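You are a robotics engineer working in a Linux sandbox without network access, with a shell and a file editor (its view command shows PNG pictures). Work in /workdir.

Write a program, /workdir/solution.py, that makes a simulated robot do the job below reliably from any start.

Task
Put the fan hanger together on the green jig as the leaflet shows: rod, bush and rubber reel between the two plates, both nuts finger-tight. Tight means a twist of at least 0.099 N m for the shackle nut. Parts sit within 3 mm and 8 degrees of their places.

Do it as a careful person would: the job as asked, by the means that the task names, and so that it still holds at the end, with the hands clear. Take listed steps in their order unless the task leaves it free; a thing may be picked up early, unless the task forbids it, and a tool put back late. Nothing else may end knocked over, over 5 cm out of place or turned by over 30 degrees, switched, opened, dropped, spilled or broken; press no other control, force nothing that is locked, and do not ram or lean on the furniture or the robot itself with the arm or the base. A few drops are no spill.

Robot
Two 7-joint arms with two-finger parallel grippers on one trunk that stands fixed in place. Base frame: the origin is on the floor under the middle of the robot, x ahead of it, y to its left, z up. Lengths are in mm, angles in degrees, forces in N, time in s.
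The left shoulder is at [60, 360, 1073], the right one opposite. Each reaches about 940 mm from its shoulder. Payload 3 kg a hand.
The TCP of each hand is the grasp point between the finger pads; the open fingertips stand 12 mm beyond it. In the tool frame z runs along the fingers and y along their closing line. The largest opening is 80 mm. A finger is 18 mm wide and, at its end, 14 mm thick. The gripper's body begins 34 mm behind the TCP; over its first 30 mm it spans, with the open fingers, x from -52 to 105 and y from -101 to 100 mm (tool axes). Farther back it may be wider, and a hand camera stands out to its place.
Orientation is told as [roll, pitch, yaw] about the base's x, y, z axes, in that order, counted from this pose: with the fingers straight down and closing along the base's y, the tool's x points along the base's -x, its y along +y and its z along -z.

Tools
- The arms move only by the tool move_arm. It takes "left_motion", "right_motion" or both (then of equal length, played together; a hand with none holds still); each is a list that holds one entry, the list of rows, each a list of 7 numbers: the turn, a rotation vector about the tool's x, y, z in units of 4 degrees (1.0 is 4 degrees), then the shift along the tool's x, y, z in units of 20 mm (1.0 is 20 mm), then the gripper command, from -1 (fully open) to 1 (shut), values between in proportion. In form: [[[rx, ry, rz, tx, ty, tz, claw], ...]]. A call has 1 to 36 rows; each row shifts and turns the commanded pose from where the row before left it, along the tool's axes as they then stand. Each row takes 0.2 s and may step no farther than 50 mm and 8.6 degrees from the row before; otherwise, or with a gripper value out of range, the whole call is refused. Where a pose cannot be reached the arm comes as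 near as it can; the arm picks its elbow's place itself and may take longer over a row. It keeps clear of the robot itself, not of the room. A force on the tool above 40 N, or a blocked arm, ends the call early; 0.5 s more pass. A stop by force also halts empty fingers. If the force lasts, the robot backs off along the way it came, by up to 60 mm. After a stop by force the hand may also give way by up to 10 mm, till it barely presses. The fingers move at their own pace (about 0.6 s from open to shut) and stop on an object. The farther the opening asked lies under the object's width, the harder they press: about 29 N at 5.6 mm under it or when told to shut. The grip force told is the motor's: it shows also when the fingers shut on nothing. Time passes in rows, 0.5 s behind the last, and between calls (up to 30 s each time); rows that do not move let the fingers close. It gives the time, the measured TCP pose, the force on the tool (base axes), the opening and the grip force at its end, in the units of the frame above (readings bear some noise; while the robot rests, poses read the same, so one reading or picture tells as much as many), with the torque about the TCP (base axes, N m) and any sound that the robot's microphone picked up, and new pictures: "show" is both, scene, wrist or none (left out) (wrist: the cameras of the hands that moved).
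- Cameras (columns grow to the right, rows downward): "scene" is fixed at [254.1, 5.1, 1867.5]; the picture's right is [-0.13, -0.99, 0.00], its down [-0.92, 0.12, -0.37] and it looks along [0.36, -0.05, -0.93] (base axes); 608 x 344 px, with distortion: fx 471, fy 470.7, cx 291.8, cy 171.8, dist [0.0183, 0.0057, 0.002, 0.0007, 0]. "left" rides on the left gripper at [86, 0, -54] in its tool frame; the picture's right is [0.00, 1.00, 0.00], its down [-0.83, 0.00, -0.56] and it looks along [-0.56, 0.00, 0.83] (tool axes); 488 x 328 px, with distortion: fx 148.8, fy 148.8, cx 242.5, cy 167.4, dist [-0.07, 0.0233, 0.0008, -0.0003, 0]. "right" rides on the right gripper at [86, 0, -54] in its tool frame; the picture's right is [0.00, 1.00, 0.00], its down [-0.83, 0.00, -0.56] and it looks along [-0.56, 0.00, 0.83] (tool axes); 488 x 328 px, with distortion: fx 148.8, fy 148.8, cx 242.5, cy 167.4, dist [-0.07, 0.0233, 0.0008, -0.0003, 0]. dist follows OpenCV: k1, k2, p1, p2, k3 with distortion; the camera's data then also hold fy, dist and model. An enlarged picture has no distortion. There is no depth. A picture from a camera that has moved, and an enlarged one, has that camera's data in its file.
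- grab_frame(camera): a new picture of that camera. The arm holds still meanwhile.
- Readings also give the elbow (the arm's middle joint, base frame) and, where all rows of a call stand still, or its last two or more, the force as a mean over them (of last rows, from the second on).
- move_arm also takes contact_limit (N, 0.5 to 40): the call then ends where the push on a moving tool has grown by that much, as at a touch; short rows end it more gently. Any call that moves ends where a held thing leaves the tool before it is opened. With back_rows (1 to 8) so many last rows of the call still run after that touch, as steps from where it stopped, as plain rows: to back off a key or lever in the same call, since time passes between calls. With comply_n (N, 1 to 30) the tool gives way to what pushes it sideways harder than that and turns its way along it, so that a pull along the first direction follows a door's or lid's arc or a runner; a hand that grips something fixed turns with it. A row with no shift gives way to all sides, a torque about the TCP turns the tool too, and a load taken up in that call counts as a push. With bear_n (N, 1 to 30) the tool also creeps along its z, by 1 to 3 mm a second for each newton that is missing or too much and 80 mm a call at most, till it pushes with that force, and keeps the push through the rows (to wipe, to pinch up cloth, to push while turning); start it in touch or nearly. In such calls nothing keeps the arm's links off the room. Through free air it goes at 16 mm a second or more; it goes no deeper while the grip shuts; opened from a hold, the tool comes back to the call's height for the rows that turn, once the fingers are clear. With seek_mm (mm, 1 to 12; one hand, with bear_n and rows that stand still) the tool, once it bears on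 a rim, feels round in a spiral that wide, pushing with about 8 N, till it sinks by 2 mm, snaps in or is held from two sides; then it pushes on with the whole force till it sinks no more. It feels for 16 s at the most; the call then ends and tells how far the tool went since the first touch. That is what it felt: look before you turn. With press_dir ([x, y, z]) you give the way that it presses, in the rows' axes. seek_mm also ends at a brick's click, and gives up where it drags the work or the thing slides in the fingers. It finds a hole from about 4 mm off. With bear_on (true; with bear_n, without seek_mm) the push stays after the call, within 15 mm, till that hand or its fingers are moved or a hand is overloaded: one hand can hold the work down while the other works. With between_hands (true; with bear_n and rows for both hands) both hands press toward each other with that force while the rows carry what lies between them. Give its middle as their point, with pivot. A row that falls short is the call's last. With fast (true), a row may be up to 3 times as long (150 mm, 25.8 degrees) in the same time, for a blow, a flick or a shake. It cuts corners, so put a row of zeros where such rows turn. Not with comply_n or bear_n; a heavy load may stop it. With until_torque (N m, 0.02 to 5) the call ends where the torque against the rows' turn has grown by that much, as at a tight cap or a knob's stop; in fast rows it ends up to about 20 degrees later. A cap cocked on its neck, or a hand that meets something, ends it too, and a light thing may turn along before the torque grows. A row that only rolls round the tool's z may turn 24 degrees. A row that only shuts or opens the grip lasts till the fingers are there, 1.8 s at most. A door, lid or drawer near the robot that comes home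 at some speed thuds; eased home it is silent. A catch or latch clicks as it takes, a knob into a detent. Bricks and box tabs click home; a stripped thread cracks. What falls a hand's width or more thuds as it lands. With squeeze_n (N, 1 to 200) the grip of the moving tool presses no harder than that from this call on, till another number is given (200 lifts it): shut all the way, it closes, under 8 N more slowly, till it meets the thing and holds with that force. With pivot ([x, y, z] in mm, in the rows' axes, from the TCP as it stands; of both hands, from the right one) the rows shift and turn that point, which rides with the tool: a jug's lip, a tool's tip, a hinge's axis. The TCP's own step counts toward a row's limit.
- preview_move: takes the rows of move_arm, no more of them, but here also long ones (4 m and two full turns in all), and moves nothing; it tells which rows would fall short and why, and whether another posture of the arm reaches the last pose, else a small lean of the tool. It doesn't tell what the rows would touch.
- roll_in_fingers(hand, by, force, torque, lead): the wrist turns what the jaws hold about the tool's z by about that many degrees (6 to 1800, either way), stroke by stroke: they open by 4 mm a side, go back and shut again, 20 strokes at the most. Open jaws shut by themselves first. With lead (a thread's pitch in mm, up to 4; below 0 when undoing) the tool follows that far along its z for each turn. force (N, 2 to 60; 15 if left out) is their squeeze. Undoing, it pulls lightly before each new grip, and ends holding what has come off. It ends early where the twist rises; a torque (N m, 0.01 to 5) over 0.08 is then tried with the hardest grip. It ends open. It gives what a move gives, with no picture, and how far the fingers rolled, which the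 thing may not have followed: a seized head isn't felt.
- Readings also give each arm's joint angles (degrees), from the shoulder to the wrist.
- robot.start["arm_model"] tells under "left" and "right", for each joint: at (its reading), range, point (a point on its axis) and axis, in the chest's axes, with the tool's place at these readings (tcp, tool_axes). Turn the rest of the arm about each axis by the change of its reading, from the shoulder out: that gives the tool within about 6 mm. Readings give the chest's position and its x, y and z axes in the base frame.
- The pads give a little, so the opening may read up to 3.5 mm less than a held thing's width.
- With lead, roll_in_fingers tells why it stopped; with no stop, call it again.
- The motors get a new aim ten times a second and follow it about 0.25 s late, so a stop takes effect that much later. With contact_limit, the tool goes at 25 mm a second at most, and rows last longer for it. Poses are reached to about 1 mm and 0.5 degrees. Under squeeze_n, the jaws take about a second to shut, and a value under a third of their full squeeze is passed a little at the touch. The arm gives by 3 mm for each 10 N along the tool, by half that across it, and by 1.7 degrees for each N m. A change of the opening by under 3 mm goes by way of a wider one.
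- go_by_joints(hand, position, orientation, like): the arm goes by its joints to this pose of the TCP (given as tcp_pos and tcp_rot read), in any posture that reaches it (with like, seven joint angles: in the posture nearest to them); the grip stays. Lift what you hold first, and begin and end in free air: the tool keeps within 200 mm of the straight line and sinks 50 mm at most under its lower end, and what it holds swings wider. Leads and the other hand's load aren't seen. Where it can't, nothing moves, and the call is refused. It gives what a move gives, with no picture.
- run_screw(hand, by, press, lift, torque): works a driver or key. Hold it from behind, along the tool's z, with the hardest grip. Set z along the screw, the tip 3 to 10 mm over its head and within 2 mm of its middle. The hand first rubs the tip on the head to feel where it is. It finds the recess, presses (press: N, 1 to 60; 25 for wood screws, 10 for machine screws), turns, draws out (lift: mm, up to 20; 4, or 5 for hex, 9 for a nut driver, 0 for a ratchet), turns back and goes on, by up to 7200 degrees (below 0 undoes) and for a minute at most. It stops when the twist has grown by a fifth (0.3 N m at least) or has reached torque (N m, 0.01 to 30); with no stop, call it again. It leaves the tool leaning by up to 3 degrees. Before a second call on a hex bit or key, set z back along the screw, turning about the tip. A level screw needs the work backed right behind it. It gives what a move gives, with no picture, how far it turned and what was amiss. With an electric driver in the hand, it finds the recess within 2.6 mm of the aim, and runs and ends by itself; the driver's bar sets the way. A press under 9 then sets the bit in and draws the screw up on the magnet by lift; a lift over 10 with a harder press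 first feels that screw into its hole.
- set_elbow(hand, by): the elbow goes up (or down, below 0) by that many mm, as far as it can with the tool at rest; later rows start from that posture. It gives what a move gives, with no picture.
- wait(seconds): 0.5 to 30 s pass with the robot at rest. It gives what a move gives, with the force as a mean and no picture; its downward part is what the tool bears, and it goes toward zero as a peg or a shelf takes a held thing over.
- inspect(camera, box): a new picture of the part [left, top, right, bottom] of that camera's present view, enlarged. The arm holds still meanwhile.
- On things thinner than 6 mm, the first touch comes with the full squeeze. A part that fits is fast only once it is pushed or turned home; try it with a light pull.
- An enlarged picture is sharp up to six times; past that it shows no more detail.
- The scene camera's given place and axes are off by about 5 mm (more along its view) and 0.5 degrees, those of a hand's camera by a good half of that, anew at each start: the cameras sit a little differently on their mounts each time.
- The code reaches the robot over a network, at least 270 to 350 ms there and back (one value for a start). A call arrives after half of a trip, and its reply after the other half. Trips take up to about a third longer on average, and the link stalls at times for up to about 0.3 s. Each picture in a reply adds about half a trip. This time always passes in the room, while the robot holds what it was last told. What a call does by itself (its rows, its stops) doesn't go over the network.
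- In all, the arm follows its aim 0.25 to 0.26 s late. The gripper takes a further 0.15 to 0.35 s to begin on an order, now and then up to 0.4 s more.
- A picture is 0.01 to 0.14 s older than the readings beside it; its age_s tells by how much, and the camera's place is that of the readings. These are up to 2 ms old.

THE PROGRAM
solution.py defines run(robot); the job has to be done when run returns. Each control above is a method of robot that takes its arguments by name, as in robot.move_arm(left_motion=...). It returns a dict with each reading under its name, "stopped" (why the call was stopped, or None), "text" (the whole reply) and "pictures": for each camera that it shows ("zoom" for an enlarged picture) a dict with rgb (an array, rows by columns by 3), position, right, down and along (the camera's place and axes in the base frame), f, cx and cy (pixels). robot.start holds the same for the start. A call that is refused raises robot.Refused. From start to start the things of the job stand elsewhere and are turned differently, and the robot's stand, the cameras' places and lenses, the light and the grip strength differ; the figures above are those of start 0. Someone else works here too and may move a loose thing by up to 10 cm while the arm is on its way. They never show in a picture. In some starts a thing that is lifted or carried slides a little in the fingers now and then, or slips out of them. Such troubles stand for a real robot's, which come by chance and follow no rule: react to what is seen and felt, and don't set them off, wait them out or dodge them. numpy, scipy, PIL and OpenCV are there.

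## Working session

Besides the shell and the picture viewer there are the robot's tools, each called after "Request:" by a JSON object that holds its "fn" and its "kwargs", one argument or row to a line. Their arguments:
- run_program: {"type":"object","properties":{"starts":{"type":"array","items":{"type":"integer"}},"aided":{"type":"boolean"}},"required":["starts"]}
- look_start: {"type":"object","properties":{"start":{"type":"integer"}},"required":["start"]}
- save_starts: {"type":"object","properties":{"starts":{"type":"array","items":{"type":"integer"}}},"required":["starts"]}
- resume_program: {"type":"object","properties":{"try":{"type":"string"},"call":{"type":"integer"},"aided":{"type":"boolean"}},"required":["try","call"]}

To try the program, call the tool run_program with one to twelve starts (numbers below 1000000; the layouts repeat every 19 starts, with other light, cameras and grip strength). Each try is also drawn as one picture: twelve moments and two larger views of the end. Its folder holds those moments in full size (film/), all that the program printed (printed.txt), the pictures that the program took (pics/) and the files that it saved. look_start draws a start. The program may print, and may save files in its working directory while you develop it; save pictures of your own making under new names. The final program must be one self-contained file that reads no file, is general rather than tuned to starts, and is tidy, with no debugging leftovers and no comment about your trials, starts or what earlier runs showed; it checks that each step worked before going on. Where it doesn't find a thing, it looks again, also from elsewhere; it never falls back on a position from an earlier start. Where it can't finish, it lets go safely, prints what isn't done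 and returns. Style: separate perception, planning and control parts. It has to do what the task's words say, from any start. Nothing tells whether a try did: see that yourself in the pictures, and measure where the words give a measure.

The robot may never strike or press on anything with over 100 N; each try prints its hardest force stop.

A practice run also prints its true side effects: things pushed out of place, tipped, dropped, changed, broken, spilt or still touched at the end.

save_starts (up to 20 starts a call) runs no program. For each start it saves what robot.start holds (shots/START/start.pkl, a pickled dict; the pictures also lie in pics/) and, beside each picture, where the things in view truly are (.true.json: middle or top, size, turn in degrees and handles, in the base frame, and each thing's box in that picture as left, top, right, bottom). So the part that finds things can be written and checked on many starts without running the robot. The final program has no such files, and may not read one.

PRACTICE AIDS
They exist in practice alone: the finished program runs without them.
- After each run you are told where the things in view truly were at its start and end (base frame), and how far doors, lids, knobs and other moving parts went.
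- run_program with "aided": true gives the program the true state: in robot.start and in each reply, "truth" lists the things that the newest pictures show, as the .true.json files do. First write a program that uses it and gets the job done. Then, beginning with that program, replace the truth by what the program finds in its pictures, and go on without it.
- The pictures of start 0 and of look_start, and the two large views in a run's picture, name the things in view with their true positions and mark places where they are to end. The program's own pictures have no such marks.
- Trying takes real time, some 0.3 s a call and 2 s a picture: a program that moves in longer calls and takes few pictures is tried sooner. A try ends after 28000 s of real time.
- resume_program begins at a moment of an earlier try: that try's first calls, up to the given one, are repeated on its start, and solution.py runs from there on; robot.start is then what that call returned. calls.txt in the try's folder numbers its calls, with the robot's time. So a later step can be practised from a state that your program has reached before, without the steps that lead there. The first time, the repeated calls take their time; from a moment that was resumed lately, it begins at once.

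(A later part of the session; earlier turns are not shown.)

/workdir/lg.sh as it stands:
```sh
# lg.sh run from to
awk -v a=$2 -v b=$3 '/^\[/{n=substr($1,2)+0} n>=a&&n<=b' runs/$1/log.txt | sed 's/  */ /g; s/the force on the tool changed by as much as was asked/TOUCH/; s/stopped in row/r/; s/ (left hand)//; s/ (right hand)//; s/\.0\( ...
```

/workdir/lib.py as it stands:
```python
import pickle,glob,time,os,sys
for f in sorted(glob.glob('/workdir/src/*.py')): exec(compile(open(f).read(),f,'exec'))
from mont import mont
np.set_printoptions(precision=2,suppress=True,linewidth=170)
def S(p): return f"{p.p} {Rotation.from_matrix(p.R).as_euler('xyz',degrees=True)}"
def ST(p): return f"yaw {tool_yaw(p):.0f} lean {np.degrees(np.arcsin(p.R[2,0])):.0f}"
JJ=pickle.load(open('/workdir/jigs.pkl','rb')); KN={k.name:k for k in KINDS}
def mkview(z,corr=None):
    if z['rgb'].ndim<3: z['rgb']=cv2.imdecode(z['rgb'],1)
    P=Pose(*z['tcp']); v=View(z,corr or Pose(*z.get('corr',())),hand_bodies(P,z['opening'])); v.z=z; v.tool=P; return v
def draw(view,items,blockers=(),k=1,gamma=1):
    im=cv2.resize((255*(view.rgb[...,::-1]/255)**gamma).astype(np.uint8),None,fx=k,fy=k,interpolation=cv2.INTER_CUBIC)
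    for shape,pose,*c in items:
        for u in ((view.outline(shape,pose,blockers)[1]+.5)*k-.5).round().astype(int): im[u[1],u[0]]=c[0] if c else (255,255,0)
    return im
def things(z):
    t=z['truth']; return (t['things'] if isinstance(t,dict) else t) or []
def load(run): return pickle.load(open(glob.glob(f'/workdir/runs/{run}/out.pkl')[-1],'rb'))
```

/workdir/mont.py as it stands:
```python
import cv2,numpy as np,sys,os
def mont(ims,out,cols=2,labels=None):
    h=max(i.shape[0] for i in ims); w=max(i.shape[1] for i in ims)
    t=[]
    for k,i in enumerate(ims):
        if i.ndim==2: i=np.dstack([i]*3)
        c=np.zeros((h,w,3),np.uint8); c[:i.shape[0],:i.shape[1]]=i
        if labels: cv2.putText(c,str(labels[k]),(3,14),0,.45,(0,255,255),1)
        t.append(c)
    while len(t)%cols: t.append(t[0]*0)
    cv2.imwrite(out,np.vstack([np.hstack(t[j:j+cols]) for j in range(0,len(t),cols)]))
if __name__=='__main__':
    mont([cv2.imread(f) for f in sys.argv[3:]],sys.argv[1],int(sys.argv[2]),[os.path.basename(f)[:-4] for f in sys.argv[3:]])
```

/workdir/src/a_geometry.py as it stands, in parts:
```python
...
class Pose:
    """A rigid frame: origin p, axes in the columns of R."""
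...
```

```bash
cd /workdir && python3 - <<'E'
from lib import *
o=load('016_start9')
for i,x in enumerate(o):
    if i%8==0: print(x[2])
    print(*[' '.join(f'{v:4.1f}' for v in r)+' |' for r in x[3]])
E
```

```text
{}
 0.6  0.2  1.1 |  0.5  0.1  1.8 | -0.6  0.5  0.5 | -0.8  0.5  0.4 | -0.1  2.0  0.5 |
 0.6  0.8  0.1 |  0.3  1.2  1.1 | -0.3 -0.3  1.5 | -0.3 -0.4  1.6 | -1.6 -0.5  2.4 |
-0.7  0.0  1.9 | -1.4 -0.2  0.9 |  0.1  0.4  1.5 |  0.1  0.4  1.5 | -0.9  0.2  1.5 |
-0.2  0.7  3.2 |  0.0  0.5  1.8 | -0.4  1.6  0.7 | -0.5  1.5  0.7 | -0.7  1.7  0.7 |
-1.0  0.7  1.3 | -0.5 -0.2  2.0 | -0.1 -0.1  1.8 | -0.1  0.0  1.8 |  0.5  0.6  1.2 |
 0.3  0.7  1.9 |  0.7 -0.2  2.1 |  0.6 -0.3  1.6 |  0.6 -0.3  1.8 |  0.6 -0.1  2.2 |
-0.7  0.5  2.1 |  0.1  0.9  2.9 |  0.0  1.5  3.0 | -0.2  1.3  2.8 | -0.1  0.5  3.5 |
-0.4  1.0  2.6 | -0.3  0.9  2.0 |  0.4  0.8  1.9 |  0.3  0.8  1.9 |  0.7  0.1  1.1 |
{'contact_limit': 4}
-0.7  0.4  1.5 | -0.6  0.6  1.8 | -0.7  0.3  1.9 | -0.7  0.2  2.0 | -0.8  0.2  2.2 |
-1.0  1.2  2.9 | -0.5  0.4  1.7 | -0.8  1.1  2.6 | -0.8  1.1  2.6 | -1.3  2.2  1.8 |
-1.5  0.6  1.3 | -1.7  1.1  1.9 | -0.3  0.7  2.3 | -0.3  0.6  2.4 | -1.2  0.9  1.6 |
-1.0  0.4  2.1 | -0.5  0.8  1.5 | -0.5  1.1  1.4 | -0.5  1.1  1.6 |  0.5  1.2  2.3 |
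-0.5  0.7  2.2 | -0.7  0.9  2.7 | -0.8  1.1  4.0 | -0.8  1.1  4.1 | -0.8  1.1  3.5 |
-0.7  0.5  3.4 | -0.7  0.4  2.9 | -0.8  0.5  2.9 | -0.8  0.4  3.1 |  0.2  1.1  2.6 |
-0.8  0.7  4.0 | -0.9  1.5  3.8 | -1.1 -0.3  3.8 | -1.1 -0.4  3.9 | -1.5 -0.7  3.9 |
-1.9  0.2  4.5 | -2.1  0.5  3.6 | -1.0  0.6  3.9 | -1.0  0.6  4.0 | -1.3  0.6  4.0 |
{'contact_limit': 4}
-0.3 -0.2  0.8 | -0.2 -0.2  1.0 |  0.3 -1.1  0.5 |  0.3 -1.1  0.5 |  0.9  0.7  1.2 |
 0.8  0.7  0.9 |  0.0 -0.3  0.9 |  0.2 -0.5  1.2 |  0.2 -0.5  1.2 |  0.6  0.1  1.5 |
 1.3 -0.8  1.4 |  1.0  0.5  1.6 |  0.1  0.0  0.6 |  0.1  0.0  0.6 | -0.1  0.0  0.6 |
 0.1 -0.2  1.8 |  0.1 -0.3  1.6 | -0.2 -0.5  2.3 | -0.2 -0.5  2.3 |  0.8 -0.7  1.8 |
 0.8 -0.7  0.8 |  0.1  0.4  1.5 |  0.4  0.1  2.4 |  0.4  0.1  2.3 |  1.4 -0.1  3.1 |
 1.5  0.2  1.9 |  0.6 -0.3  1.4 |  0.2 -0.8  2.4 |  0.2 -0.8  2.4 | -1.2 -0.4  2.1 |
 0.8 -0.4  0.8 |  0.5 -0.3  1.6 |  0.2 -0.2  2.5 |  0.2 -0.2  2.5 | -0.6 -0.2  2.3 |
-0.3 -1.1  1.2 |  0.7 -0.4  1.9 |  0.5 -0.6  2.3 |  0.5 -0.6  2.3 | -0.6 -0.7  2.4 |
{'comply_n': 2}
 0.6 -0.1  0.0 |  0.6 -0.2  0.0 |  0.9 -0.4  0.3 |  0.9 -0.4  0.5 |  1.1 -1.1  0.0 |
 1.1 -1.1 -0.1 |  1.1 -1.2  0.3 |  1.3 -1.5  0.6 |  1.3 -1.5  0.7 |  1.8 -1.7  1.3 |
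 1.8 -1.7  1.0 |  1.5 -1.3  0.9 |  1.8 -1.1  1.3 |  1.9 -1.1  1.4 |  1.7 -1.3  1.1 |
 1.5 -1.2  1.1 |  1.4 -1.5  1.3 |  1.1 -1.4  1.3 |  1.2 -1.4  1.4 |  1.4 -2.3  1.2 |
 1.5 -2.3  1.1 |  1.7 -2.4  1.1 |  1.7 -2.4  1.7 |  1.8 -2.5  1.8 |  1.4 -2.4  1.5 |
 1.6 -2.5  1.7 |  1.7 -2.4  2.1 |  1.9 -2.7  2.2 |  1.9 -2.6  2.3 |  0.7 -3.1  3.2 |
 0.7 -2.9  2.3 |  0.5 -3.2  3.1 |  0.2 -2.8  3.2 |  0.2 -2.8  3.3 |  0.1 -4.3  2.5 |
 0.3 -4.4  2.4 |  0.3 -4.6  2.6 |  0.6 -4.6  3.1 |  0.6 -4.6  3.2 |  0.1 -4.8  3.5 |
{'comply_n': 2, 'contact_limit': 4}
-1.1  0.4 -0.4 | -0.8  0.2 -0.3 | -0.9  0.2 -0.8 | -1.0  0.2 -0.5 | -1.1  0.5 -0.7 |
-1.2  0.2 -0.9 | -1.1  0.2 -0.2 | -1.1  0.3  0.0 | -1.1  0.3  0.1 | -2.6  0.2 -0.8 |
-2.5  0.1 -0.4 | -2.3 -0.1 -0.1 | -2.3  0.1  0.0 | -2.4  0.1  0.2 | -1.9  1.8  0.4 |
-1.8  1.8  0.8 | -1.8  1.7  1.1 | -1.8  1.6  0.4 | -1.8  1.6  0.6 | -2.5  2.6  0.7 |
-2.7  2.3  0.6 | -2.8  2.3  1.0 | -2.5  2.2  1.2 | -2.6  2.2  1.2 | -3.9  1.8  1.0 |
-3.8  1.8  1.1 | -3.8  1.8  1.8 | -3.7  1.7  1.2 | -3.7  1.7  1.4 | -4.1  2.2  2.0 |
-4.3  2.0  2.5 | -4.3  2.0  2.8 | -4.0  1.7  3.1 | -4.0  1.7  3.2 | -4.1  1.1  3.7 |
-4.5  1.8  3.5 | -4.5  1.3  3.7 | -4.2  1.4  3.4 | -4.3  1.4  3.5 | -4.8  1.6  4.1 |
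```

```bash
cd /workdir && sh lg.sh 014_start2 165 177 170; echo; sh lg.sh 014_start7 372 382 170; echo; sh lg.sh 014_start0 146 245 150 | grep -v "^ [a-z]* \[\|align"; python3 - <<'E'
from lib import *
ims=[];lab=[]
for r,idx in (('014_start2',[59,60]),('014_start7',[113,114]),('014_start9',[73,76]),('014_start0',[77,100,103])):
    o=load(r)
    for i in idx:
        v=mkview(o[i]); lab.append(f'{r[-1]}:{i}')
        ims.append(draw(v,[(KN[n].shape,Pose(p,R),(0,0,255) if j==0 else (255,255,0)) for j,(n,p,R) in enumerate(o[i]['marks'])],gamma=.8))
mont(ims,'v/a.png',3,lab)
E
```

```text
[165 386s p58] jig [690.9 48.53 800. ][ 0. 0. -90.2]
[165 386s p58] fitted bush NONE [([690, 100, 826], 61, 0)]
[166 389s p58] align [ 0.38 -0.26 0.28]
[167 391s p58] mv 7 [689.1, 100.3, 857.2] [0.4, 30.4, 179.6] F [0.7, -0.7, -0.7] [0.03, -0.01, 0.03] o 39.5 
[168 391s p59] held reel d [-0.06 -0.07 0.11] [ 0.01 -0.03 0. ] [0.7] truth-est [-1.5 -0.5 1. ] yaw 121.0 tilt 0
[173 398s p59] align [-0.45 0.26 -0.54]
[174 402s p59] mv 17 [690.9, 100.8, 831] [0.2, 30.5, 179.8] F [0.8, -0.1, 0.8] [0.01, -0.01, 0] o 39.5 r 17: TOUCH
[174 402s p59] let go, mouth [692.36 101.07 815.27]
[177 406s p60] fitted reel NONE [([691, 101, 826], 121, 0)]
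[177 406s p60] SETBACK the reel is not seen in its place
[177 406s p60] LOOK AROUND [690.3 99.4 879.3]

[372 851s p111] held nut d [-0.08 0.21 0. ] [-0.14 -0.14 0.32] [0.83] truth-est [ 1.2 -0.6 8.7] yaw 16.0 tilt 21
[373 851s p112] jig [690.29 -2.06 800. ][ -0. 0. -89.9]
[373 851s p112] fitted outer bolt NONE [([690, -1, 830], -30, 0), ([690, 50, 830], -30, 0)]
[374 853s p112] align [ 0.57 -0.23 -0.78]
[375 854s p112] mv 3 [688.4, 50.7, 879.4] [0.2, 50.9, 164.2] F [-0.2, -1.3, -0.6] [0, -0.02, 0] o 12.5 
[376 854s p113] held nut d [-0.06 0.01 -0. ] [-0.1 -0.12 -0.02] [0.86] truth-est [ 1.6 -0.8 9. ] yaw 16.0 tilt 21
[378 858s p113] align [ 0.12 -0.36 -0.25]
[379 860s p113] mv 7 [687.6, 51.1, 868.7] [0.2, 50.9, 164.2] F [-0.6, 0.4, 0.4] [0, -0.01, 0] o 12.5 
[379 860s p113] let go, mouth [690.64 50.25 845.85]
[382 863s p114] fitted outer nut NONE [([595, 97, 804], -65, 0), ([697, 44, 846], 58, 90)]
[382 863s p114] SETBACK the outer nut is not seen in its place
[382 863s p114] LOOK AROUND [687.4 49.6 881. ]

[146 318s p52] fitted lower plate [-25.59 0.62 12.74][ -0.1 -0.1 -179.4] d [0.46 0.5 0.04] [0.87] truth-est [-0.7 -0.4 -0.2] yaw -89.0 tilt 0
[146 318s p52] STEP bush
[146 318s p52] plan 2.3s bush left direct cost 141 [ 674.9 -104.1 814.6] yaw -48 lean 0
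[149 330s p53] locate bush [ 675.25 -103.7 799.43][ -0. 0. 129.8] moved [ 0.4 0.43 -0.13] [0.82] truth-est [-0.3 -0.3 0.1] yaw -116.0 tilt 0
[149 330s p53] plan 2.0s bush left direct cost 138 [ 675.3 -103.7 814.4] yaw -50 lean 0
[151 337s p53] mv 10 [676, -104.4, 830.3] [-0.2, -0.2, -50.1] F [-0.5, 0.1, -0.2] [0, -0.02, 0.02] o 25.5 
[152 337s p54] locate bush [ 675.29 -103.78 799.36][ -0. 0. 133.8] moved [ 0.04 -0.08 -0.07] [0.76] truth-est [-0.3 -0.2 0.1] yaw -116.0 tilt 0
[154 341s p54] mv 5 [675, -103.7, 814] [0, 0.1, -46.1] F [-0.3, -0.1, -0.4] [-0.01, 0, 0.02] o 25.5 
[156 344s p54] SETBACK the bush is not in the fingers
[156 344s p54] LOOK AROUND [ 675.1 -103.8 878.6]
[157 346s p54] mv 30 [675.1, -103.8, 879.6] [0, 0.1, -46] F [0.4, -0.2, 0.7] [0.01, -0.01, 0] o 0.0 r 1: the held thing left the tool
[157 346s p54] SETBACK r 1: the held thing left the tool; the commanded pose is now the measured one
[157 346s p54] STEP bush
[157 346s p54] SURVEY
[188 390s p74] parts 7s 
[188 390s p74] plan 1.6s bush left direct cost 47 [ 673. -105.4 815.6] yaw -121 lean 30
[192 423s p75] locate bush [ 674.46 -103.21 799.56][-0. 0. 60.9] moved [ 0.45 0.52 -0.07] [0.88] truth-est [-0.5 -0.8 -0.1] yaw -116.0 tilt 0
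[192 423s p75] plan 1.7s bush left direct cost 39 [ 673.5 -105. 815.6] yaw -119 lean 30
[194 430s p75] mv 10 [673.6, -104.9, 831.9] [0, 30.2, -118.9] F [0, 0.1, 0.5] [0, 0.06, -0.03] o 25.2 
[195 430s p76] locate bush [ 674.3 -103.47 798.52][-0. 0. 64.9] moved [-0.16 -0.26 -1.04] [0.85] truth-est [-0.3 -0.5 1. ] yaw -116.0 tilt 0
[197 434s p76] mv 5 [673.2, -105.2, 814.9] [0.1, 30.2, -115.1] F [0.1, -0.4, 0.8] [-0.01, 0.03, 0.02] o 25.2 
[200 437s p77] held bush d [ 0.06 -0.22 -0. ] [ 0.31 -1.1 0. ] [0.93] truth-est [-0.1 -0.5 1.1] yaw -116.0 tilt 0
[201 441s p77] SETBACK the left arm fell short
[202 442s p77] SETBACK the bush cannot be put down as it is held
[202 442s p77] STEP bush
[202 442s p77] SURVEY
[203 449s p77] TEXT ['heard: thud']
[233 488s p97] parts 8s 
[233 488s p97] plan 1.7s bush right direct cost 57 [ 677. -104.2 815.5] yaw -63 lean 45
[235 509s p98] locate bush [ 675.08 -101.07 799.05][ -0. 0. 121.2] moved [-0.59 0.62 0.04] [0.9] truth-est [0.9 0.1 0.5] yaw -115.0 tilt 0
[235 509s p98] plan 1.4s bush right direct cost 53 [ 675.1 -103.9 815.5] yaw -89 lean 45
[237 519s p98] mv 10 [674, -104.2, 831.3] [0.1, 44.8, -88.8] F [-0.2, -0.1, -0.4] [0.01, 0.02, -0.02] o 24.9 
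[238 519s p99] locate bush [ 675.23 -101.15 797.83][-0. 0. 89.2] moved [ 0.15 -0.07 -1.21] [0.87] truth-est [0.8 0.1 1.7] yaw -115.0 tilt 0
[240 523s p99] mv 5 [676.1, -103.7, 815] [0.1, 44.7, -90.6] F [0.2, 0.6, 0.8] [0.02, -0.01, -0.01] o 24.9 r 5: TOUCH
[243 527s p100] held bush d [ 3.6 -0.35 -0.93] [ 0.32 -9.19 -0.03] [0.9] truth-est [-0.2 1.1 3. ] yaw -115.0 tilt 0
[245 543s p100] hover [738.3 199.7 888.5] yaw -180 lean 54 o 10.7
```

View /workdir/v/a.png

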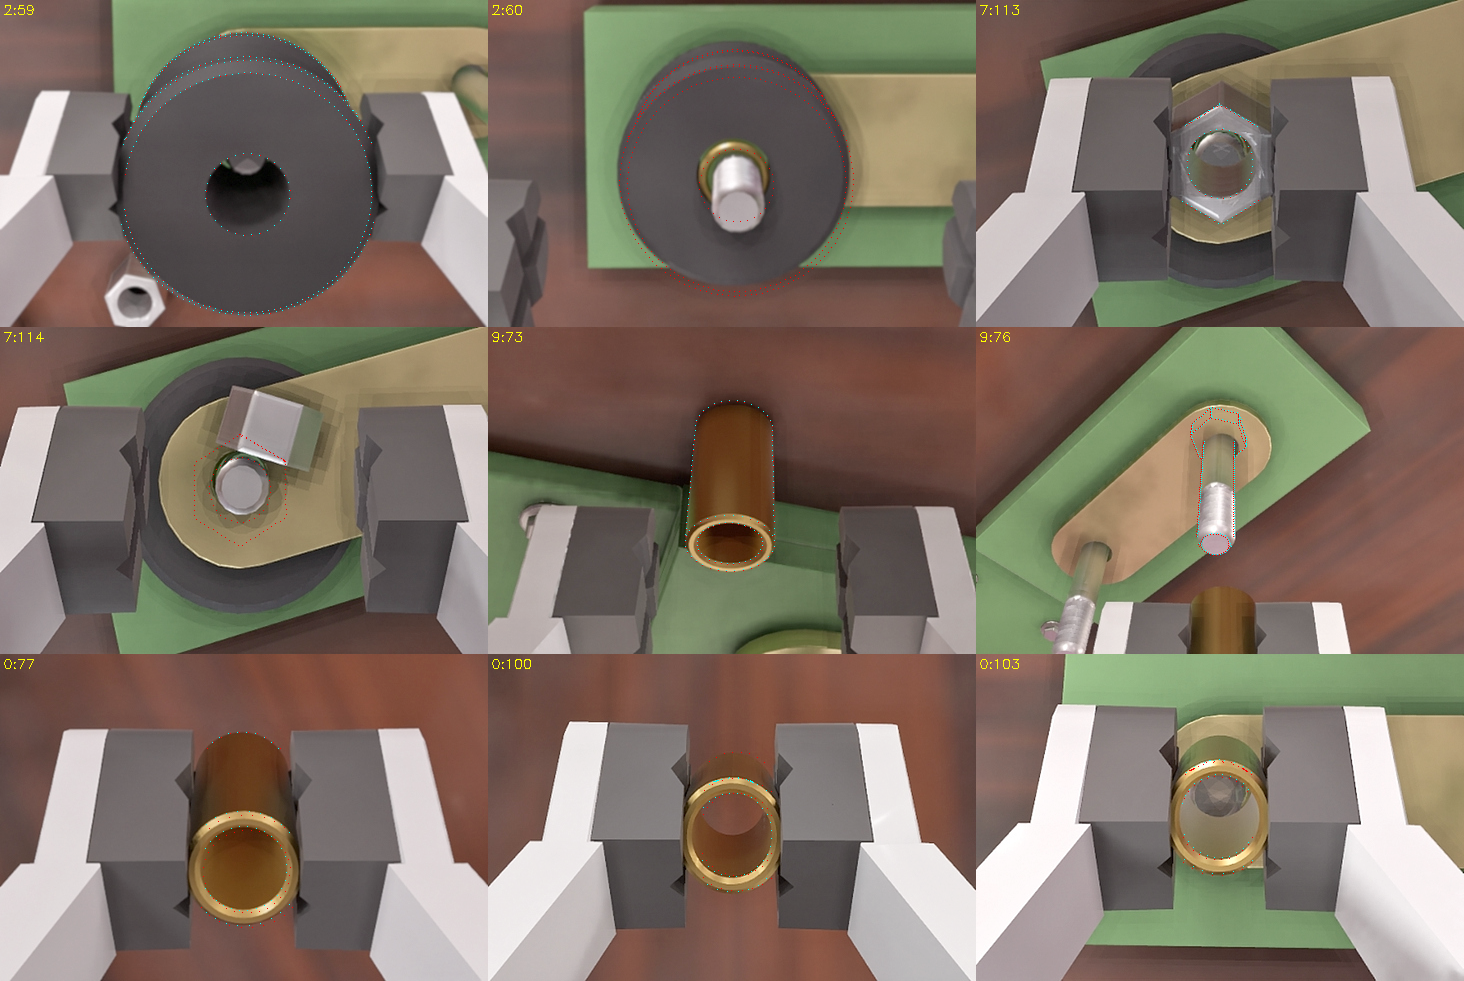

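```bash
cd /workdir && sh lg.sh 014_start9 148 156 170| grep -v "^ [a-z]* \["; sed -n 150,156p runs/014_start9/calls.txt; sh lg.sh 014_start9 186 198 170 | grep "bush"; sh lg.sh 014_start7 365 371 170; sh lg.sh 014_start7 44 189 150 | grep "locate\|plan\|held\|let go"; python3 - <<'E'
from lib import *
ims=[];lab=[]
for r,i,c in (('014_start0',77,(244,190)),('014_start9',73,(242,170)),('014_start7',110,(244,164)),('014_start7',109,(244,164)),('014_start9',135,(244,164)),('014_start9',136,(244,164))):
    o=load(r); v=mkview(o[i]); lab.append(f'{r[-1]}:{i}')
    im=draw(v,[],k=2.4,gamma=.8); x,y=int(c[0]*2.4),int(c[1]*2.4); ims.append(im[y-230:y+230,x-230:x+230])
mont(ims,'v/a.png',3,lab)
E
```

```text
[148 332s p49] mv 10 [474.6, -278.2, 832] [0, 30, -106] F [0.6, 0, -0.4] [0.02, 0, 0] o 25.1 
[149 332s p50] locate bush [ 473.58 -276.13 798.24][-0. 0. 72.1] moved [-0.01 -0.12 -0.3 ] [0.83] truth-est [-0.6 0.1 1.3] yaw -95.0 tilt 0
[151 336s p50] mv 6 [473.6, -278, 815.1] [0, 30, -108] F [0.2, -1.3, -0.1] [-0.01, -0.01, 0.01] o 25.1 r 6: TOUCH
[154 340s p51] held bush d [ 0.23 0.7 -0. ] [-0.58 -1.24 -0. ] [0.86] truth-est [-0.8 0.3 2.2] yaw -93.0 tilt 0
[155 349s p51] TEXT ['heard: thud']
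[155 349s p51] SETBACK the bush is not in the fingers
[155 349s p51] LOOK AROUND [ 605.4 -11.6 1082.2]
[156 350s p51] mv 2 [605.3, -11.2, 1082] [0.3, 30.8, 75.9] F [0.1, 0.2, -0.1] [0.01, -0.01, 0.02] o 0.0 r 1: the held thing left the tool
[156 350s p51] SETBACK r 1: the held thing left the tool; the commanded pose is now the measured one
[156 350s p51] STEP bush
[156 350s p51] SURVEY
150 334.1 s move_arm
151 336.4 s move_arm
152 337.8 s move_arm
153 340.3 s move_arm
154 340.6 s inspect
155 349.1 s move_arm
156 350.1 s move_arm
 bush [599.96 -25.3 799.26][-0. -0. 2.6]
[187 394s p71] plan 1.5s bush right direct cost 93 [600. -25.3 814.3] yaw -12 lean 0
[190 423s p72] locate bush [600.4 -24.71 799.26][ 0. 0. 165.6] moved [ 0.44 0.59 -0.01] [0.88] truth-est [-0.4 -0.3 0.2] yaw 92.0 tilt 0
[190 423s p72] plan 1.7s bush right direct cost 71 [600.4 -24.7 814.3] yaw 16 lean 0
[193 434s p73] locate bush [600.51 -24.7 799.05][ 0. 0. -164.4] moved [ 0.11 0. -0.21] [0.88] truth-est [-0.5 -0.3 0.5] yaw 92.0 tilt 0
[198 442s p74] held bush d [2.65 0.26 0.09] [-0.42 -3.03 0. ] [0.95] truth-est [-2.3 -0.6 2. ] yaw 68.0 tilt 1
[366 835s p109] mv 5 [545.9, 34.5, 815.1] [0.2, 30, 20.1] F [0.1, 0.6, -0.4] [0, 0.03, -0.02] o 25.5 
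[369 839s p110] held nut d [ 5.94 -0.25 -7.05] [ 0.25 -20.67 0.41] [0.91] truth-est [-4.5 -1. 6.9] yaw -130.0 tilt 0
[371 851s p110] hover [685.9 51.3 890.7] yaw -195 lean 50 o 12.5
[44 98s p25] plan 1.0s bolt right relay [620. -56. 800.] cost 164 [610.3 55.9 815.5] yaw -197 lean 45
[46 125s p26] locate bolt [645.18 45.89 806.41][ 94. -0. -107.8] moved [0.69 0.55 0.15] [0.81] truth-est [-1.1 -0.6 0.1] yaw 79.0 tilt 94
[46 125s p26] plan 0.8s bolt right relay [620. 160. 800.] cost 118 [613.2 56.1 814.1] yaw -18 lean -10
[50 140s p27] locate bolt [645.18 45.9 805.97][ 94. -0. -107.8] moved [ 0. 0.01 -0.45] [0.82] truth-est [-1.1 -0.7 0.6] yaw 79.0 tilt 94
[55 148s p28] held bolt d [-1.02 0.02 -0.04] [-0.03 -0.29 -0.42] [0.75] truth-est [-0.3 -0.4 0.8] yaw 79.0 tilt 94
[58 162s p28] let go, mouth [620.05 160.36 801.22]
[60 166s p28] plan 0.2s bolt right direct cost 3 [620. 160. 837.] yaw 50 lean 0
[63 175s p29] locate bolt NONE [620. 160. 800.][ 0. 0. -160.] [([611, 186, 805], 27, 94), ([600, 285, 822], -4, 0)]
[71 194s p32] plan 0.2s bolt left direct cost 16 [599.8 285.1 836.6] yaw -62 lean -10
[73 201s p33] locate bolt [600.35 284.52 799.62][ -0. 0. 115.5] moved [ 0.2 0.04 -0. ] [0.83] truth-est [-0.4 0.5 0.2] yaw -4.0 tilt 0
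[73 201s p33] plan 0.1s bolt left direct cost 15 [600.1 285.2 836.6] yaw -64 lean -10
[76 206s p34] locate bolt [600.47 284.49 799.43][ -0. 0. 115.1] moved [ 0.12 -0.04 -0.19] [0.78] truth-est [-0.5 0.5 0.4] yaw -4.0 tilt 0
[81 214s p35] held bolt d [0.06 0.25 0.02] [ 0.18 0.28 -0.1 ] [0.76] truth-est [-0.5 0.5 0.7] yaw -4.0 tilt 0
[83 220s p36] held bolt d [-0.07 0.17 0.02] [-0.25 0.09 0.05] [0.73] truth-est [-0.7 1.4 0.7] yaw -29.0 tilt 0
[87 226s p38] held bolt d [-0.13 -0.46 0.02] [-0.01 -0.1 0.71] [0.75] truth-est [0.2 0.5 0.9] yaw -29.0 tilt 0
[93 235s p38] let go, mouth [690.42 49.83 806.99]
[96 238s p39] plan 0.6s bolt left relay [620. -56. 800.] cost 154 [606.6 196.1 814.1] yaw -69 lean -10
[98 244s p40] locate bolt [619.02 164.51 806.3 ][ 94. 0. -159.5] moved [ 0.51 -0.18 0.19] [0.86] truth-est [-0.3 0.8 0.2] yaw 27.0 tilt 94
[98 244s p40] plan 0.5s bolt left relay [620. -56. 800.] cost 154 [607.2 196. 814.1] yaw -69 lean -10
[101 250s p41] locate bolt [618.89 164.61 806.38][ 94. -0. -159.6] moved [-0.13 0.1 0.08] [0.83] truth-est [-0.2 0.7 0.2] yaw 27.0 tilt 94
[106 257s p42] held bolt d [1.23 0.06 0.04] [-0.04 -0.69 0.02] [0.75] truth-est [-0.4 1.5 1.1] yaw 28.0 tilt 94
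[110 275s p42] let go, mouth [620.68 -56.48 800.02]
[112 279s p42] plan 0.3s bolt left direct cost 2 [620. -56. 837.] yaw -50 lean 0
[115 289s p43] locate bolt NONE [620. -56. 800.][ -0. 0. 100.] [([611, -83, 805], 166, 94), ([690, 50, 830], -29, 0)]
[122 302s p46] plan 0.7s bolt left relay [620. -8. 800.] cost 227 [607.6 -93.8 814.1] yaw 69 lean -10
[124 311s p47] locate bolt [618.97 -61.49 805.62][ 94. 0. -20.4] moved [-0.5 0.91 0.24] [0.77] truth-est [-0.3 -0.8 0.9] yaw 166.0 tilt 94
[124 311s p47] plan 0.6s bolt left relay [620. -8. 800.] cost 228 [607.3 -93. 814.1] yaw 70 lean -10
[127 319s p48] locate bolt [618.67 -62.42 806.54][ 94. 0. -20.4] moved [-0.3 -0.93 0.92] [0.84] truth-est [0. 0.1 0. ] yaw 166.0 tilt 94
[132 327s p49] held bolt d [ 0.5 -0.31 0.01] [0.03 0.17 0.33] [0.65] truth-est [0. 0.2 0.1] yaw 166.0 tilt 94
[135 339s p49] let go, mouth [620.36 -8.04 811.6 ]
[137 343s p49] plan 0.2s bolt left direct cost 3 [620. -8. 837.] yaw -30 lean 0
[140 352s p50] locate bolt NONE [620. -8. 800.][ 0. 0. 120.] [([620, -35, 805], -174, 94), ([690, 50, 830], -29, 0)]
[147 364s p53] plan 0.7s bolt right relay [620. 160. 800.] cost 146 [620.2 -48. 815.1] yaw 90 lean -20
[150 378s p54] locate bolt [620.38 -12.2 806.01][94. -0. -0.7] moved [-0.02 1.47 0.18] [0.8] truth-est [-0.1 -0.7 0.5] yaw -174.0 tilt 94
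[150 378s p54] plan 0.4s bolt right relay [620. 160. 800.] cost 141 [620. -46.5 815.1] yaw 89 lean -20
[153 386s p55] locate bolt [620.43 -12.58 806.32][94. -0. -0.7] moved [ 0.05 -0.39 0.31] [0.82] truth-est [-0.2 -0.3 0.2] yaw -174.0 tilt 94
[158 394s p56] held bolt d [ 1.55 -0.02 -3.03] [0.01 0.08 0.31] [0.73] truth-est [-0.3 1.2 0.2] yaw -174.0 tilt 94
[162 415s p56] let go, mouth [619.87 159.2 806.04]
[164 418s p56] plan 0.3s bolt right direct cost 3 [620. 160. 837.] yaw -25 lean 0
[166 424s p57] locate bolt [619.61 159.64 800.01][ 0. 0. 141.2] moved [-0.39 -0.36 0.01] [0.85] truth-est [ 0.4 -0.6 -0.2] yaw -40.0 tilt 0
[166 424s p57] plan 0.2s bolt right direct cost 3 [619.6 159.6 837. ] yaw -24 lean 0
[169 429s p58] locate bolt [619.72 159.5 799.73][ 0. 0. 141.1] moved [ 0.11 -0.14 -0.28] [0.74] truth-est [ 0.3 -0.5 0.1] yaw -40.0 tilt 0
[174 437s p59] held bolt d [0.5 0.55 0.03] [-0.06 0.79 -0.55] [0.74] truth-est [-0.7 -0.5 0.9] yaw -39.0 tilt 0
[176 440s p60] held bolt d [-0.09 -0.19 0.01] [ 0.08 -0.46 0.32] [0.75] truth-est [ 0.3 -1. 0.7] yaw -31.0 tilt 1
[180 446s p62] held bolt d [0.18 0.14 0. ] [ 0.02 -0.1 -0.53] [0.71] truth-est [-0.6 -0.1 0.8] yaw -31.0 tilt 0
[186 455s p62] let go, mouth [689.96 -1.01 807.28]
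[189 459s p63] plan 0.6s plate left direct cost 82 [668.4 224.6 823.3] yaw -73 lean -20
```

View /workdir/v/a.png

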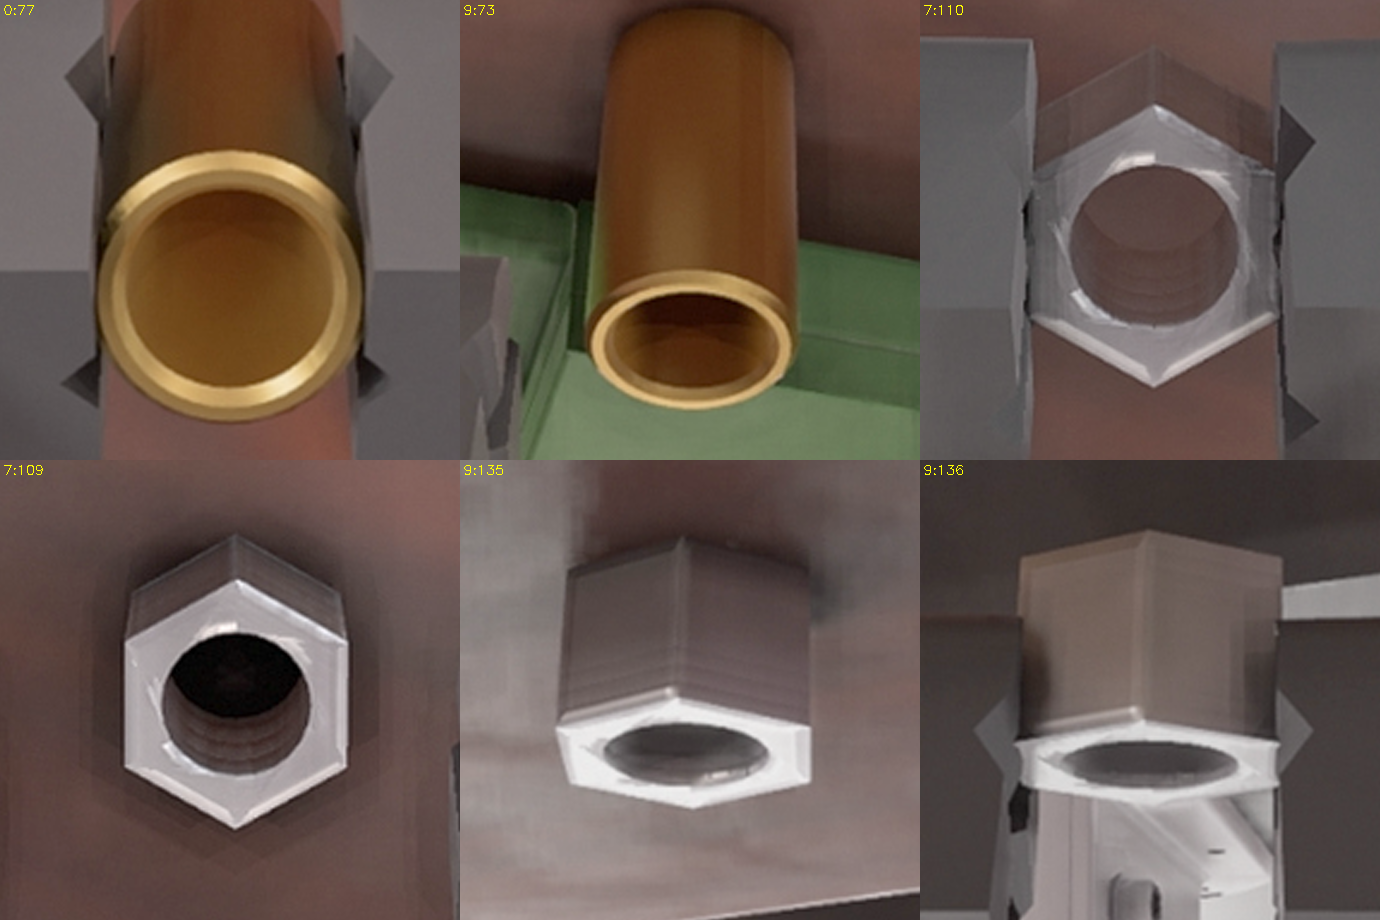

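```bash
cd /workdir && sh lg.sh 014_start7 968 990 160 | head -9; echo ...; sh lg.sh 014_start7 1068 1091 160 | head -11; echo; sh lg.sh 014_start9 672 694 160 | head -11; echo; sh lg.sh 014_start7 56 58 160;  sh lg.sh 014_start7 133 135 160; sh lg.sh 014_start7 159 162 160
```

```text
[968 1703s p226] fitted outer nut [-52.09 0.12 46.49][ 0. 0.2 -163.2] d [-0.33 -0.12 -0.41] [0.79] truth-est [-0.1 1. 1. ] yaw 17.0 tilt 0
[968 1703s p226] TIGHTEN outer nut
[968 1703s p226] strokes ('left', 0, np.float64(28.789455919967878), np.float64(-101.21054408003212))
[970 1707s p227] jig [689.88 -1.87 800. ][ 0. 0. -89.8]
[971 1707s p228] fitted outer nut [-52.23 0.12 46.54][ -0.1 0.3 -163.3] d [-0.14 -0.01 0.06] [0.76] truth-est [0.2 0.6 1. ] yaw 17.0 tilt 0
[974 1713s p228] mv 5 [690.2, 49.8, 860.5] [-0.5, 0.1, -101.4] F [-2, -0.5, 2.5] [0.03, 0.16, -0.02] o 12.2 
[977 1717s p229] fitted outer nut [-51.9 0.16 46.9 ][ -0.2 -0.1 108.6] d [0.33 0.04 0.66] [0.79] truth-est [ 0.1 -0. 0.6] yaw -71.0 tilt 0
[980 1723s p229] mv 6 [690.4, 49.7, 861.2] [0.1, 0.1, -101.8] F [-1.6, -0.9, 0.3] [-0.09, 0.06, 0.01] o 12.4 
[983 1726s p230] fitted outer nut [-51.77 0.14 46.25][ 0.2 -0.1 -11.2] d [ 0.13 -0.02 -0.23] [0.82] truth-est [0.1 0.1 0.2] yaw 169.0 tilt 0
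...
[1070 1857s p244] mv 6 [690.1, 50.2, 854.6] [-0.2, 0.1, -101.9] F [1, 1.1, 2.3] [0.04, 0, 0.02] o 12.4 
[1073 1861s p245] fitted outer nut [-51.77 0.24 39.87][ 0.1 0.1 -11.3] d [0.18 0.14 0.09] [0.77] truth-est [0. 0.1 0.6] yaw 169.0 tilt 0
[1076 1866s p245] mv 6 [690.3, 49.7, 854.5] [-0.1, 0.2, -101.5] F [-1.4, -0.4, -0.3] [-0.01, 0.03, 0] o 12.4 
[1079 1870s p246] fitted outer nut [-51.71 0.14 39.58][ -0.1 0.1 -130.9] d [ 0.06 -0.1 0.13] [0.74] truth-est [ 0.1 0.2 -0.1] yaw 49.0 tilt 0
[1082 1875s p246] mv 6 [689.9, 50.4, 854.2] [0.3, 0, -22.5] F [0.4, 1.1, -1.4] [-0.04, 0.02, -0.04] o 12.4 r 4: the torque grew by the amount asked
[1085 1878s p247] fitted outer nut [-51.53 0.14 39.37][ -0.2 -0. -173.1] d [ 0.18 -0. -0.06] [0.74] truth-est [0.1 0.3 0.1] yaw 7.0 tilt 0
[1088 1885s p247] mv 32 [689.8, 49.9, 853.5] [0.1, 0, -34.9] F [1, 0.9, -0.3] [0.01, 0.02, 0.04] o 12.5 r 6: the torque grew by the amount asked
[1090 1887s p248] fitted outer nut [-51.62 0.01 39.53][ -0.4 -0. 174.6] d [-0.09 -0.14 0.2 ] [0.7] truth-est [ 0.3 0.3 -0. ] yaw -5.0 tilt 0
[1091 1889s p248] STEP inner nut
[1091 1889s p248] SURVEY

[673 1272s p175] mv 9 [639.9, 51.1, 854.6] [0, -4.5, -73.6] F [1.5, -2.1, 0.5] [-0.04, -0.06, 0.01] o 12.4 
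[676 1276s p176] fitted outer nut [-51.87 0.03 40.08][ 0. 0.3 -41.8] d [ 0.02 -0.01 -0.04] [0.7] truth-est [-0. 0.3 0.4] yaw -41.0 tilt 0
[679 1282s p176] mv 9 [639.4, 50.7, 854.7] [0.2, -5.2, -73.2] F [-0.1, 0, -0.9] [-0.03, 0.02, 0] o 12.3 
[682 1286s p177] fitted outer nut [-52.11 0.03 39.8 ][ -0.3 0.1 -100.9] d [-0.25 0. -0.07] [0.7] truth-est [-0. 0.1 0.7] yaw -103.0 tilt 0
[685 1293s p177] mv 9 [639.9, 50.9, 854.8] [-0.3, -4.9, -68.9] F [-0.2, -1.1, -0.4] [0.06, 0.02, 0.01] o 12.4 r 9: the torque grew by the amount asked
[688 1297s p178] fitted outer nut [-51.82 -0.06 39.67][ -0.2 -0.2 -159.8] d [ 0.29 -0.09 0.07] [0.7] truth-est [ 0.1 0.4 -0.2] yaw -159.0 tilt 0
[691 1305s p178] mv 26 [639.7, 50.3, 855.5] [0.1, -4.4, -30.9] F [0, 0.7, 0.6] [-0.02, 0.03, 0.05] o 11.9 r 10: the torque grew by the amount asked
[693 1306s p179] fitted outer nut [-51.9 -0.04 39.65][ -0.1 -0.1 -179.6] d [-0.08 0.02 0.06] [0.73] truth-est [ 0.1 0.3 -0.1] yaw -179.0 tilt 0
[694 1308s p179] STEP inner nut
[694 1308s p179] plan 0.4s nut left direct cost 18 [561.1 73.3 812.7] yaw -17 lean 0

[56 155s p28] hover [620.7 159.5 902.8] yaw -70 lean 66 o 6.7
[57 159s p28] mv 15 [619.5, 160, 844.2] [1, 66.2, -68.8] F [0.6, 0, -0.8] [-0.02, 0, 0.01] o 6.7 
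[58 162s p28] mv 12 [619.6, 160.3, 834.9] [2.2, 66.3, -67.7] F [0.1, -0.3, 0.2] [-0.02, -0.03, 0] o 6.7 r 10: TOUCH
[58 162s p28] let go, mouth [620.05 160.36 801.22]
[133 334s p49] hover [618.5 -9.5 902.5] yaw -270 lean 66 o 6.4
[134 338s p49] mv 15 [620.3, -8.5, 845] [-1.7, 65.6, 88.2] F [0.5, 0.7, 2.6] [0.16, -0.17, 0.02] o 6.4 
[135 339s p49] mv 13 [619.6, -8.5, 844.8] [-2, 65.6, 87.9] F [0.2, -0.9, 0.8] [0.03, -0.01, 0.01] o 6.4 r 4: TOUCH
[135 339s p49] let go, mouth [620.36 -8.04 811.6 ]
[160 409s p56] hover [625.5 152.2 905.1] yaw -70 lean 68 o 5.9
[161 413s p56] mv 15 [623.8, 149.5, 846.1] [-1, 68.1, -70.9] F [0.4, 0.4, 0.8] [0.01, -0.03, 0] o 5.9 
[162 415s p56] mv 11 [623.6, 149.5, 842.3] [-0.8, 67.9, -70.3] F [-0.4, 1.1, 1.2] [-0.06, -0.03, 0.01] o 5.9 r 6: TOUCH
[162 415s p56] let go, mouth [619.87 159.2 806.04]
```

```bash
cd /workdir; grep -l " w \[" runs/0*/printed.txt; for r in runs/010_start0 runs/009_start0; do grep "^  w \|truth" $r/printed.txt | tail -22 | cut -c1-120; echo; done
```

```text
runs/010_start0/printed.txt
runs/011_start0/printed.txt
   truth [([650.0, 192.0, 804.0], 98.0, 0, [800.0, 809.0]), ([740.0, 148.0, 852.0], 150.0, 0, [847.0, 856.0])]
   truth [([650.0, 192.0, 804.0], 98.0, 0, [800.0, 809.0]), ([740.0, 148.0, 844.0], 105.0, 0, [840.0, 849.0])]
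   truth [([740.0, 148.0, 830.0], -98.0, 0, [807.0, 852.0]), ([740.0, 200.0, 830.0], -30.0, 0, [807.0, 852.0])]
  w [739.8, 147.8, 853.1] [0.0, -0.2, 14.3] F [0.6, -0.3, -1.1] [0.01, -0.01, -0.01] o 12.5 29.0  429.5 
  w [739.8, 147.8, 853.0] [0.0, -0.2, 11.6] F [-0.9, -0.3, 0.4] [-0.02, 0.02, -0.02] o 12.5 29.2  433.3 
  w [739.8, 147.8, 853.0] [-0.1, -0.2, 8.4] F [-0.4, -0.1, -0.3] [-0.01, -0.01, 0.0] o 12.5 29.0  437.1 
  w [739.8, 147.9, 853.0] [-0.1, -0.2, 5.3] F [-0.9, 0.5, 0.7] [-0.04, -0.02, 0.01] o 12.5 29.0  440.9 
  w [739.8, 147.9, 853.0] [-0.1, -0.3, 2.6] F [0.9, -0.1, 0.0] [-0.03, 0.01, -0.04] o 12.5 29.1  444.7 
  w [739.8, 147.9, 853.0] [-0.1, -0.3, -0.6] F [0.6, 0.3, 0.7] [0.01, -0.04, 0.03] o 12.5 29.2  448.5 
  w [739.8, 147.9, 853.0] [-0.1, -0.3, -3.7] F [-1.0, 0.7, 0.7] [-0.01, 0.0, 0.01] o 12.5 28.9  452.3 
  w [739.8, 148.0, 853.0] [-0.1, -0.3, -6.4] F [-0.2, -0.1, -0.2] [0.01, -0.01, 0.02] o 12.5 28.8  456.2 
  w [739.7, 148.0, 853.0] [-0.1, -0.3, -9.3] F [0.0, 0.3, -0.3] [-0.02, 0.01, 0.02] o 12.5 29.3  460.0 
  w [739.7, 148.0, 853.0] [0.2, -0.3, -12.5] F [-0.6, -0.4, -0.5] [0.01, 0.01, 0.01] o 12.5 28.3  463.9 
  w [739.7, 148.0, 853.0] [0.2, -0.3, -15.6] F [0.3, 0.1, -0.2] [-0.03, -0.01, 0.04] o 12.5 28.9  467.7 
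  w [739.7, 148.1, 853.0] [0.1, -0.3, -18.6] F [-0.4, 0.3, 0.6] [0.0, 0.0, 0.01] o 12.5 28.9  471.7 
  w [739.7, 148.1, 853.0] [0.1, -0.3, -21.5] F [-0.6, -1.4, -0.5] [0.0, -0.03, 0.01] o 12.5 28.7  475.5 
  w [739.7, 148.1, 853.0] [0.1, -0.3, -24.4] F [0.5, 0.2, 0.0] [-0.02, -0.02, 0.05] o 12.5 29.1  479.3 
   truth [([650.0, 192.0, 804.0], 98.0, 0, [800.0, 809.0]), ([740.0, 148.0, 844.0], 64.0, 0, [840.0, 849.0])]
   truth [([740.0, 148.0, 830.0], -100.0, 0, [808.0, 852.0]), ([740.0, 200.0, 830.0], -31.0, 0, [807.0, 852.0])]
   truth [([650.0, 192.0, 804.0], 98.0, 0, [800.0, 809.0]), ([740.0, 148.0, 844.0], 64.0, 0, [840.0, 849.0])]
   truth [([740.0, 174.0, 838.0], -91.0, 0, [837.0, 840.0]), ([740.0, 174.0, 814.0], -91.0, 0, [813.0, 816.0])]
   truth [([740.0, 148.0, 830.0], -100.0, 0, [808.0, 852.0]), ([740.0, 200.0, 830.0], -31.0, 0, [807.0, 852.0])]

   truth [([650.0, 192.0, 804.0], 98.0, 0, [800.0, 809.0]), ([599.0, 214.0, 804.0], 83.0, 0, [800.0, 809.0])]
   truth [([649.0, 192.0, 829.0], 98.0, 0, [825.0, 834.0]), ([599.0, 214.0, 804.0], 83.0, 0, [800.0, 809.0])]
   truth [([740.0, 201.0, 863.0], 90.0, 0, [858.0, 867.0]), ([599.0, 214.0, 804.0], 83.0, 0, [800.0, 809.0])]
   truth [([740.0, 200.0, 852.0], 90.0, 1, [847.0, 856.0]), ([599.0, 214.0, 804.0], 83.0, 0, [800.0, 809.0])]
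   truth [([740.0, 200.0, 851.0], 91.0, 1, [846.0, 855.0]), ([599.0, 214.0, 804.0], 83.0, 0, [800.0, 809.0])]
   truth [([740.0, 200.0, 847.0], -129.0, 0, [843.0, 852.0]), ([599.0, 214.0, 804.0], 83.0, 0, [800.0, 809.0])]
   truth [([740.0, 200.0, 844.0], 84.0, 0, [840.0, 849.0]), ([599.0, 214.0, 804.0], 83.0, 0, [800.0, 809.0])]
   truth [([740.0, 200.0, 844.0], 84.0, 0, [840.0, 849.0]), ([599.0, 214.0, 804.0], 83.0, 0, [800.0, 809.0])]
   truth [([740.0, 175.0, 835.0], -90.0, 16, [822.0, 848.0]), ([740.0, 174.0, 815.0], -91.0, 0, [813.0, 816.0])]
   truth [([740.0, 149.0, 830.0], -90.0, 1, [807.0, 852.0]), ([740.0, 200.0, 830.0], -36.0, 0, [807.0, 852.0])]
   truth [([740.0, 200.0, 844.0], 84.0, 0, [840.0, 849.0]), ([599.0, 214.0, 804.0], 83.0, 0, [800.0, 809.0])]
   truth [([740.0, 200.0, 844.0], 84.0, 0, [840.0, 849.0]), ([599.0, 214.0, 830.0], 83.0, 0, [826.0, 835.0])]
   truth [([740.0, 200.0, 844.0], 84.0, 0, [840.0, 849.0]), ([742.0, 148.0, 861.0], 90.0, 1, [856.0, 866.0])]
   truth [([740.0, 200.0, 844.0], 84.0, 1, [840.0, 849.0]), ([740.0, 147.0, 856.0], 90.0, 1, [852.0, 861.0])]
   truth [([740.0, 200.0, 844.0], 84.0, 1, [840.0, 849.0]), ([740.0, 148.0, 853.0], 30.0, 1, [849.0, 858.0])]
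   truth [([740.0, 199.0, 845.0], 85.0, 2, [840.0, 849.0]), ([741.0, 147.0, 852.0], -90.0, 1, [847.0, 856.0])]
   truth [([740.0, 199.0, 844.0], 86.0, 1, [840.0, 849.0]), ([741.0, 148.0, 851.0], 150.0, 1, [846.0, 856.0])]
   truth [([740.0, 199.0, 844.0], 87.0, 1, [840.0, 849.0]), ([741.0, 148.0, 851.0], 30.0, 1, [846.0, 855.0])]
   truth [([740.0, 200.0, 844.0], 87.0, 0, [840.0, 849.0]), ([740.0, 148.0, 851.0], 31.0, 0, [846.0, 855.0])]
   truth [([740.0, 174.0, 836.0], -90.0, 12, [826.0, 846.0]), ([740.0, 174.0, 814.0], -91.0, 0, [813.0, 816.0])]
   truth [([740.0, 148.0, 830.0], -97.0, 0, [807.0, 852.0]), ([740.0, 200.0, 830.0], -33.0, 0, [807.0, 852.0])]
```

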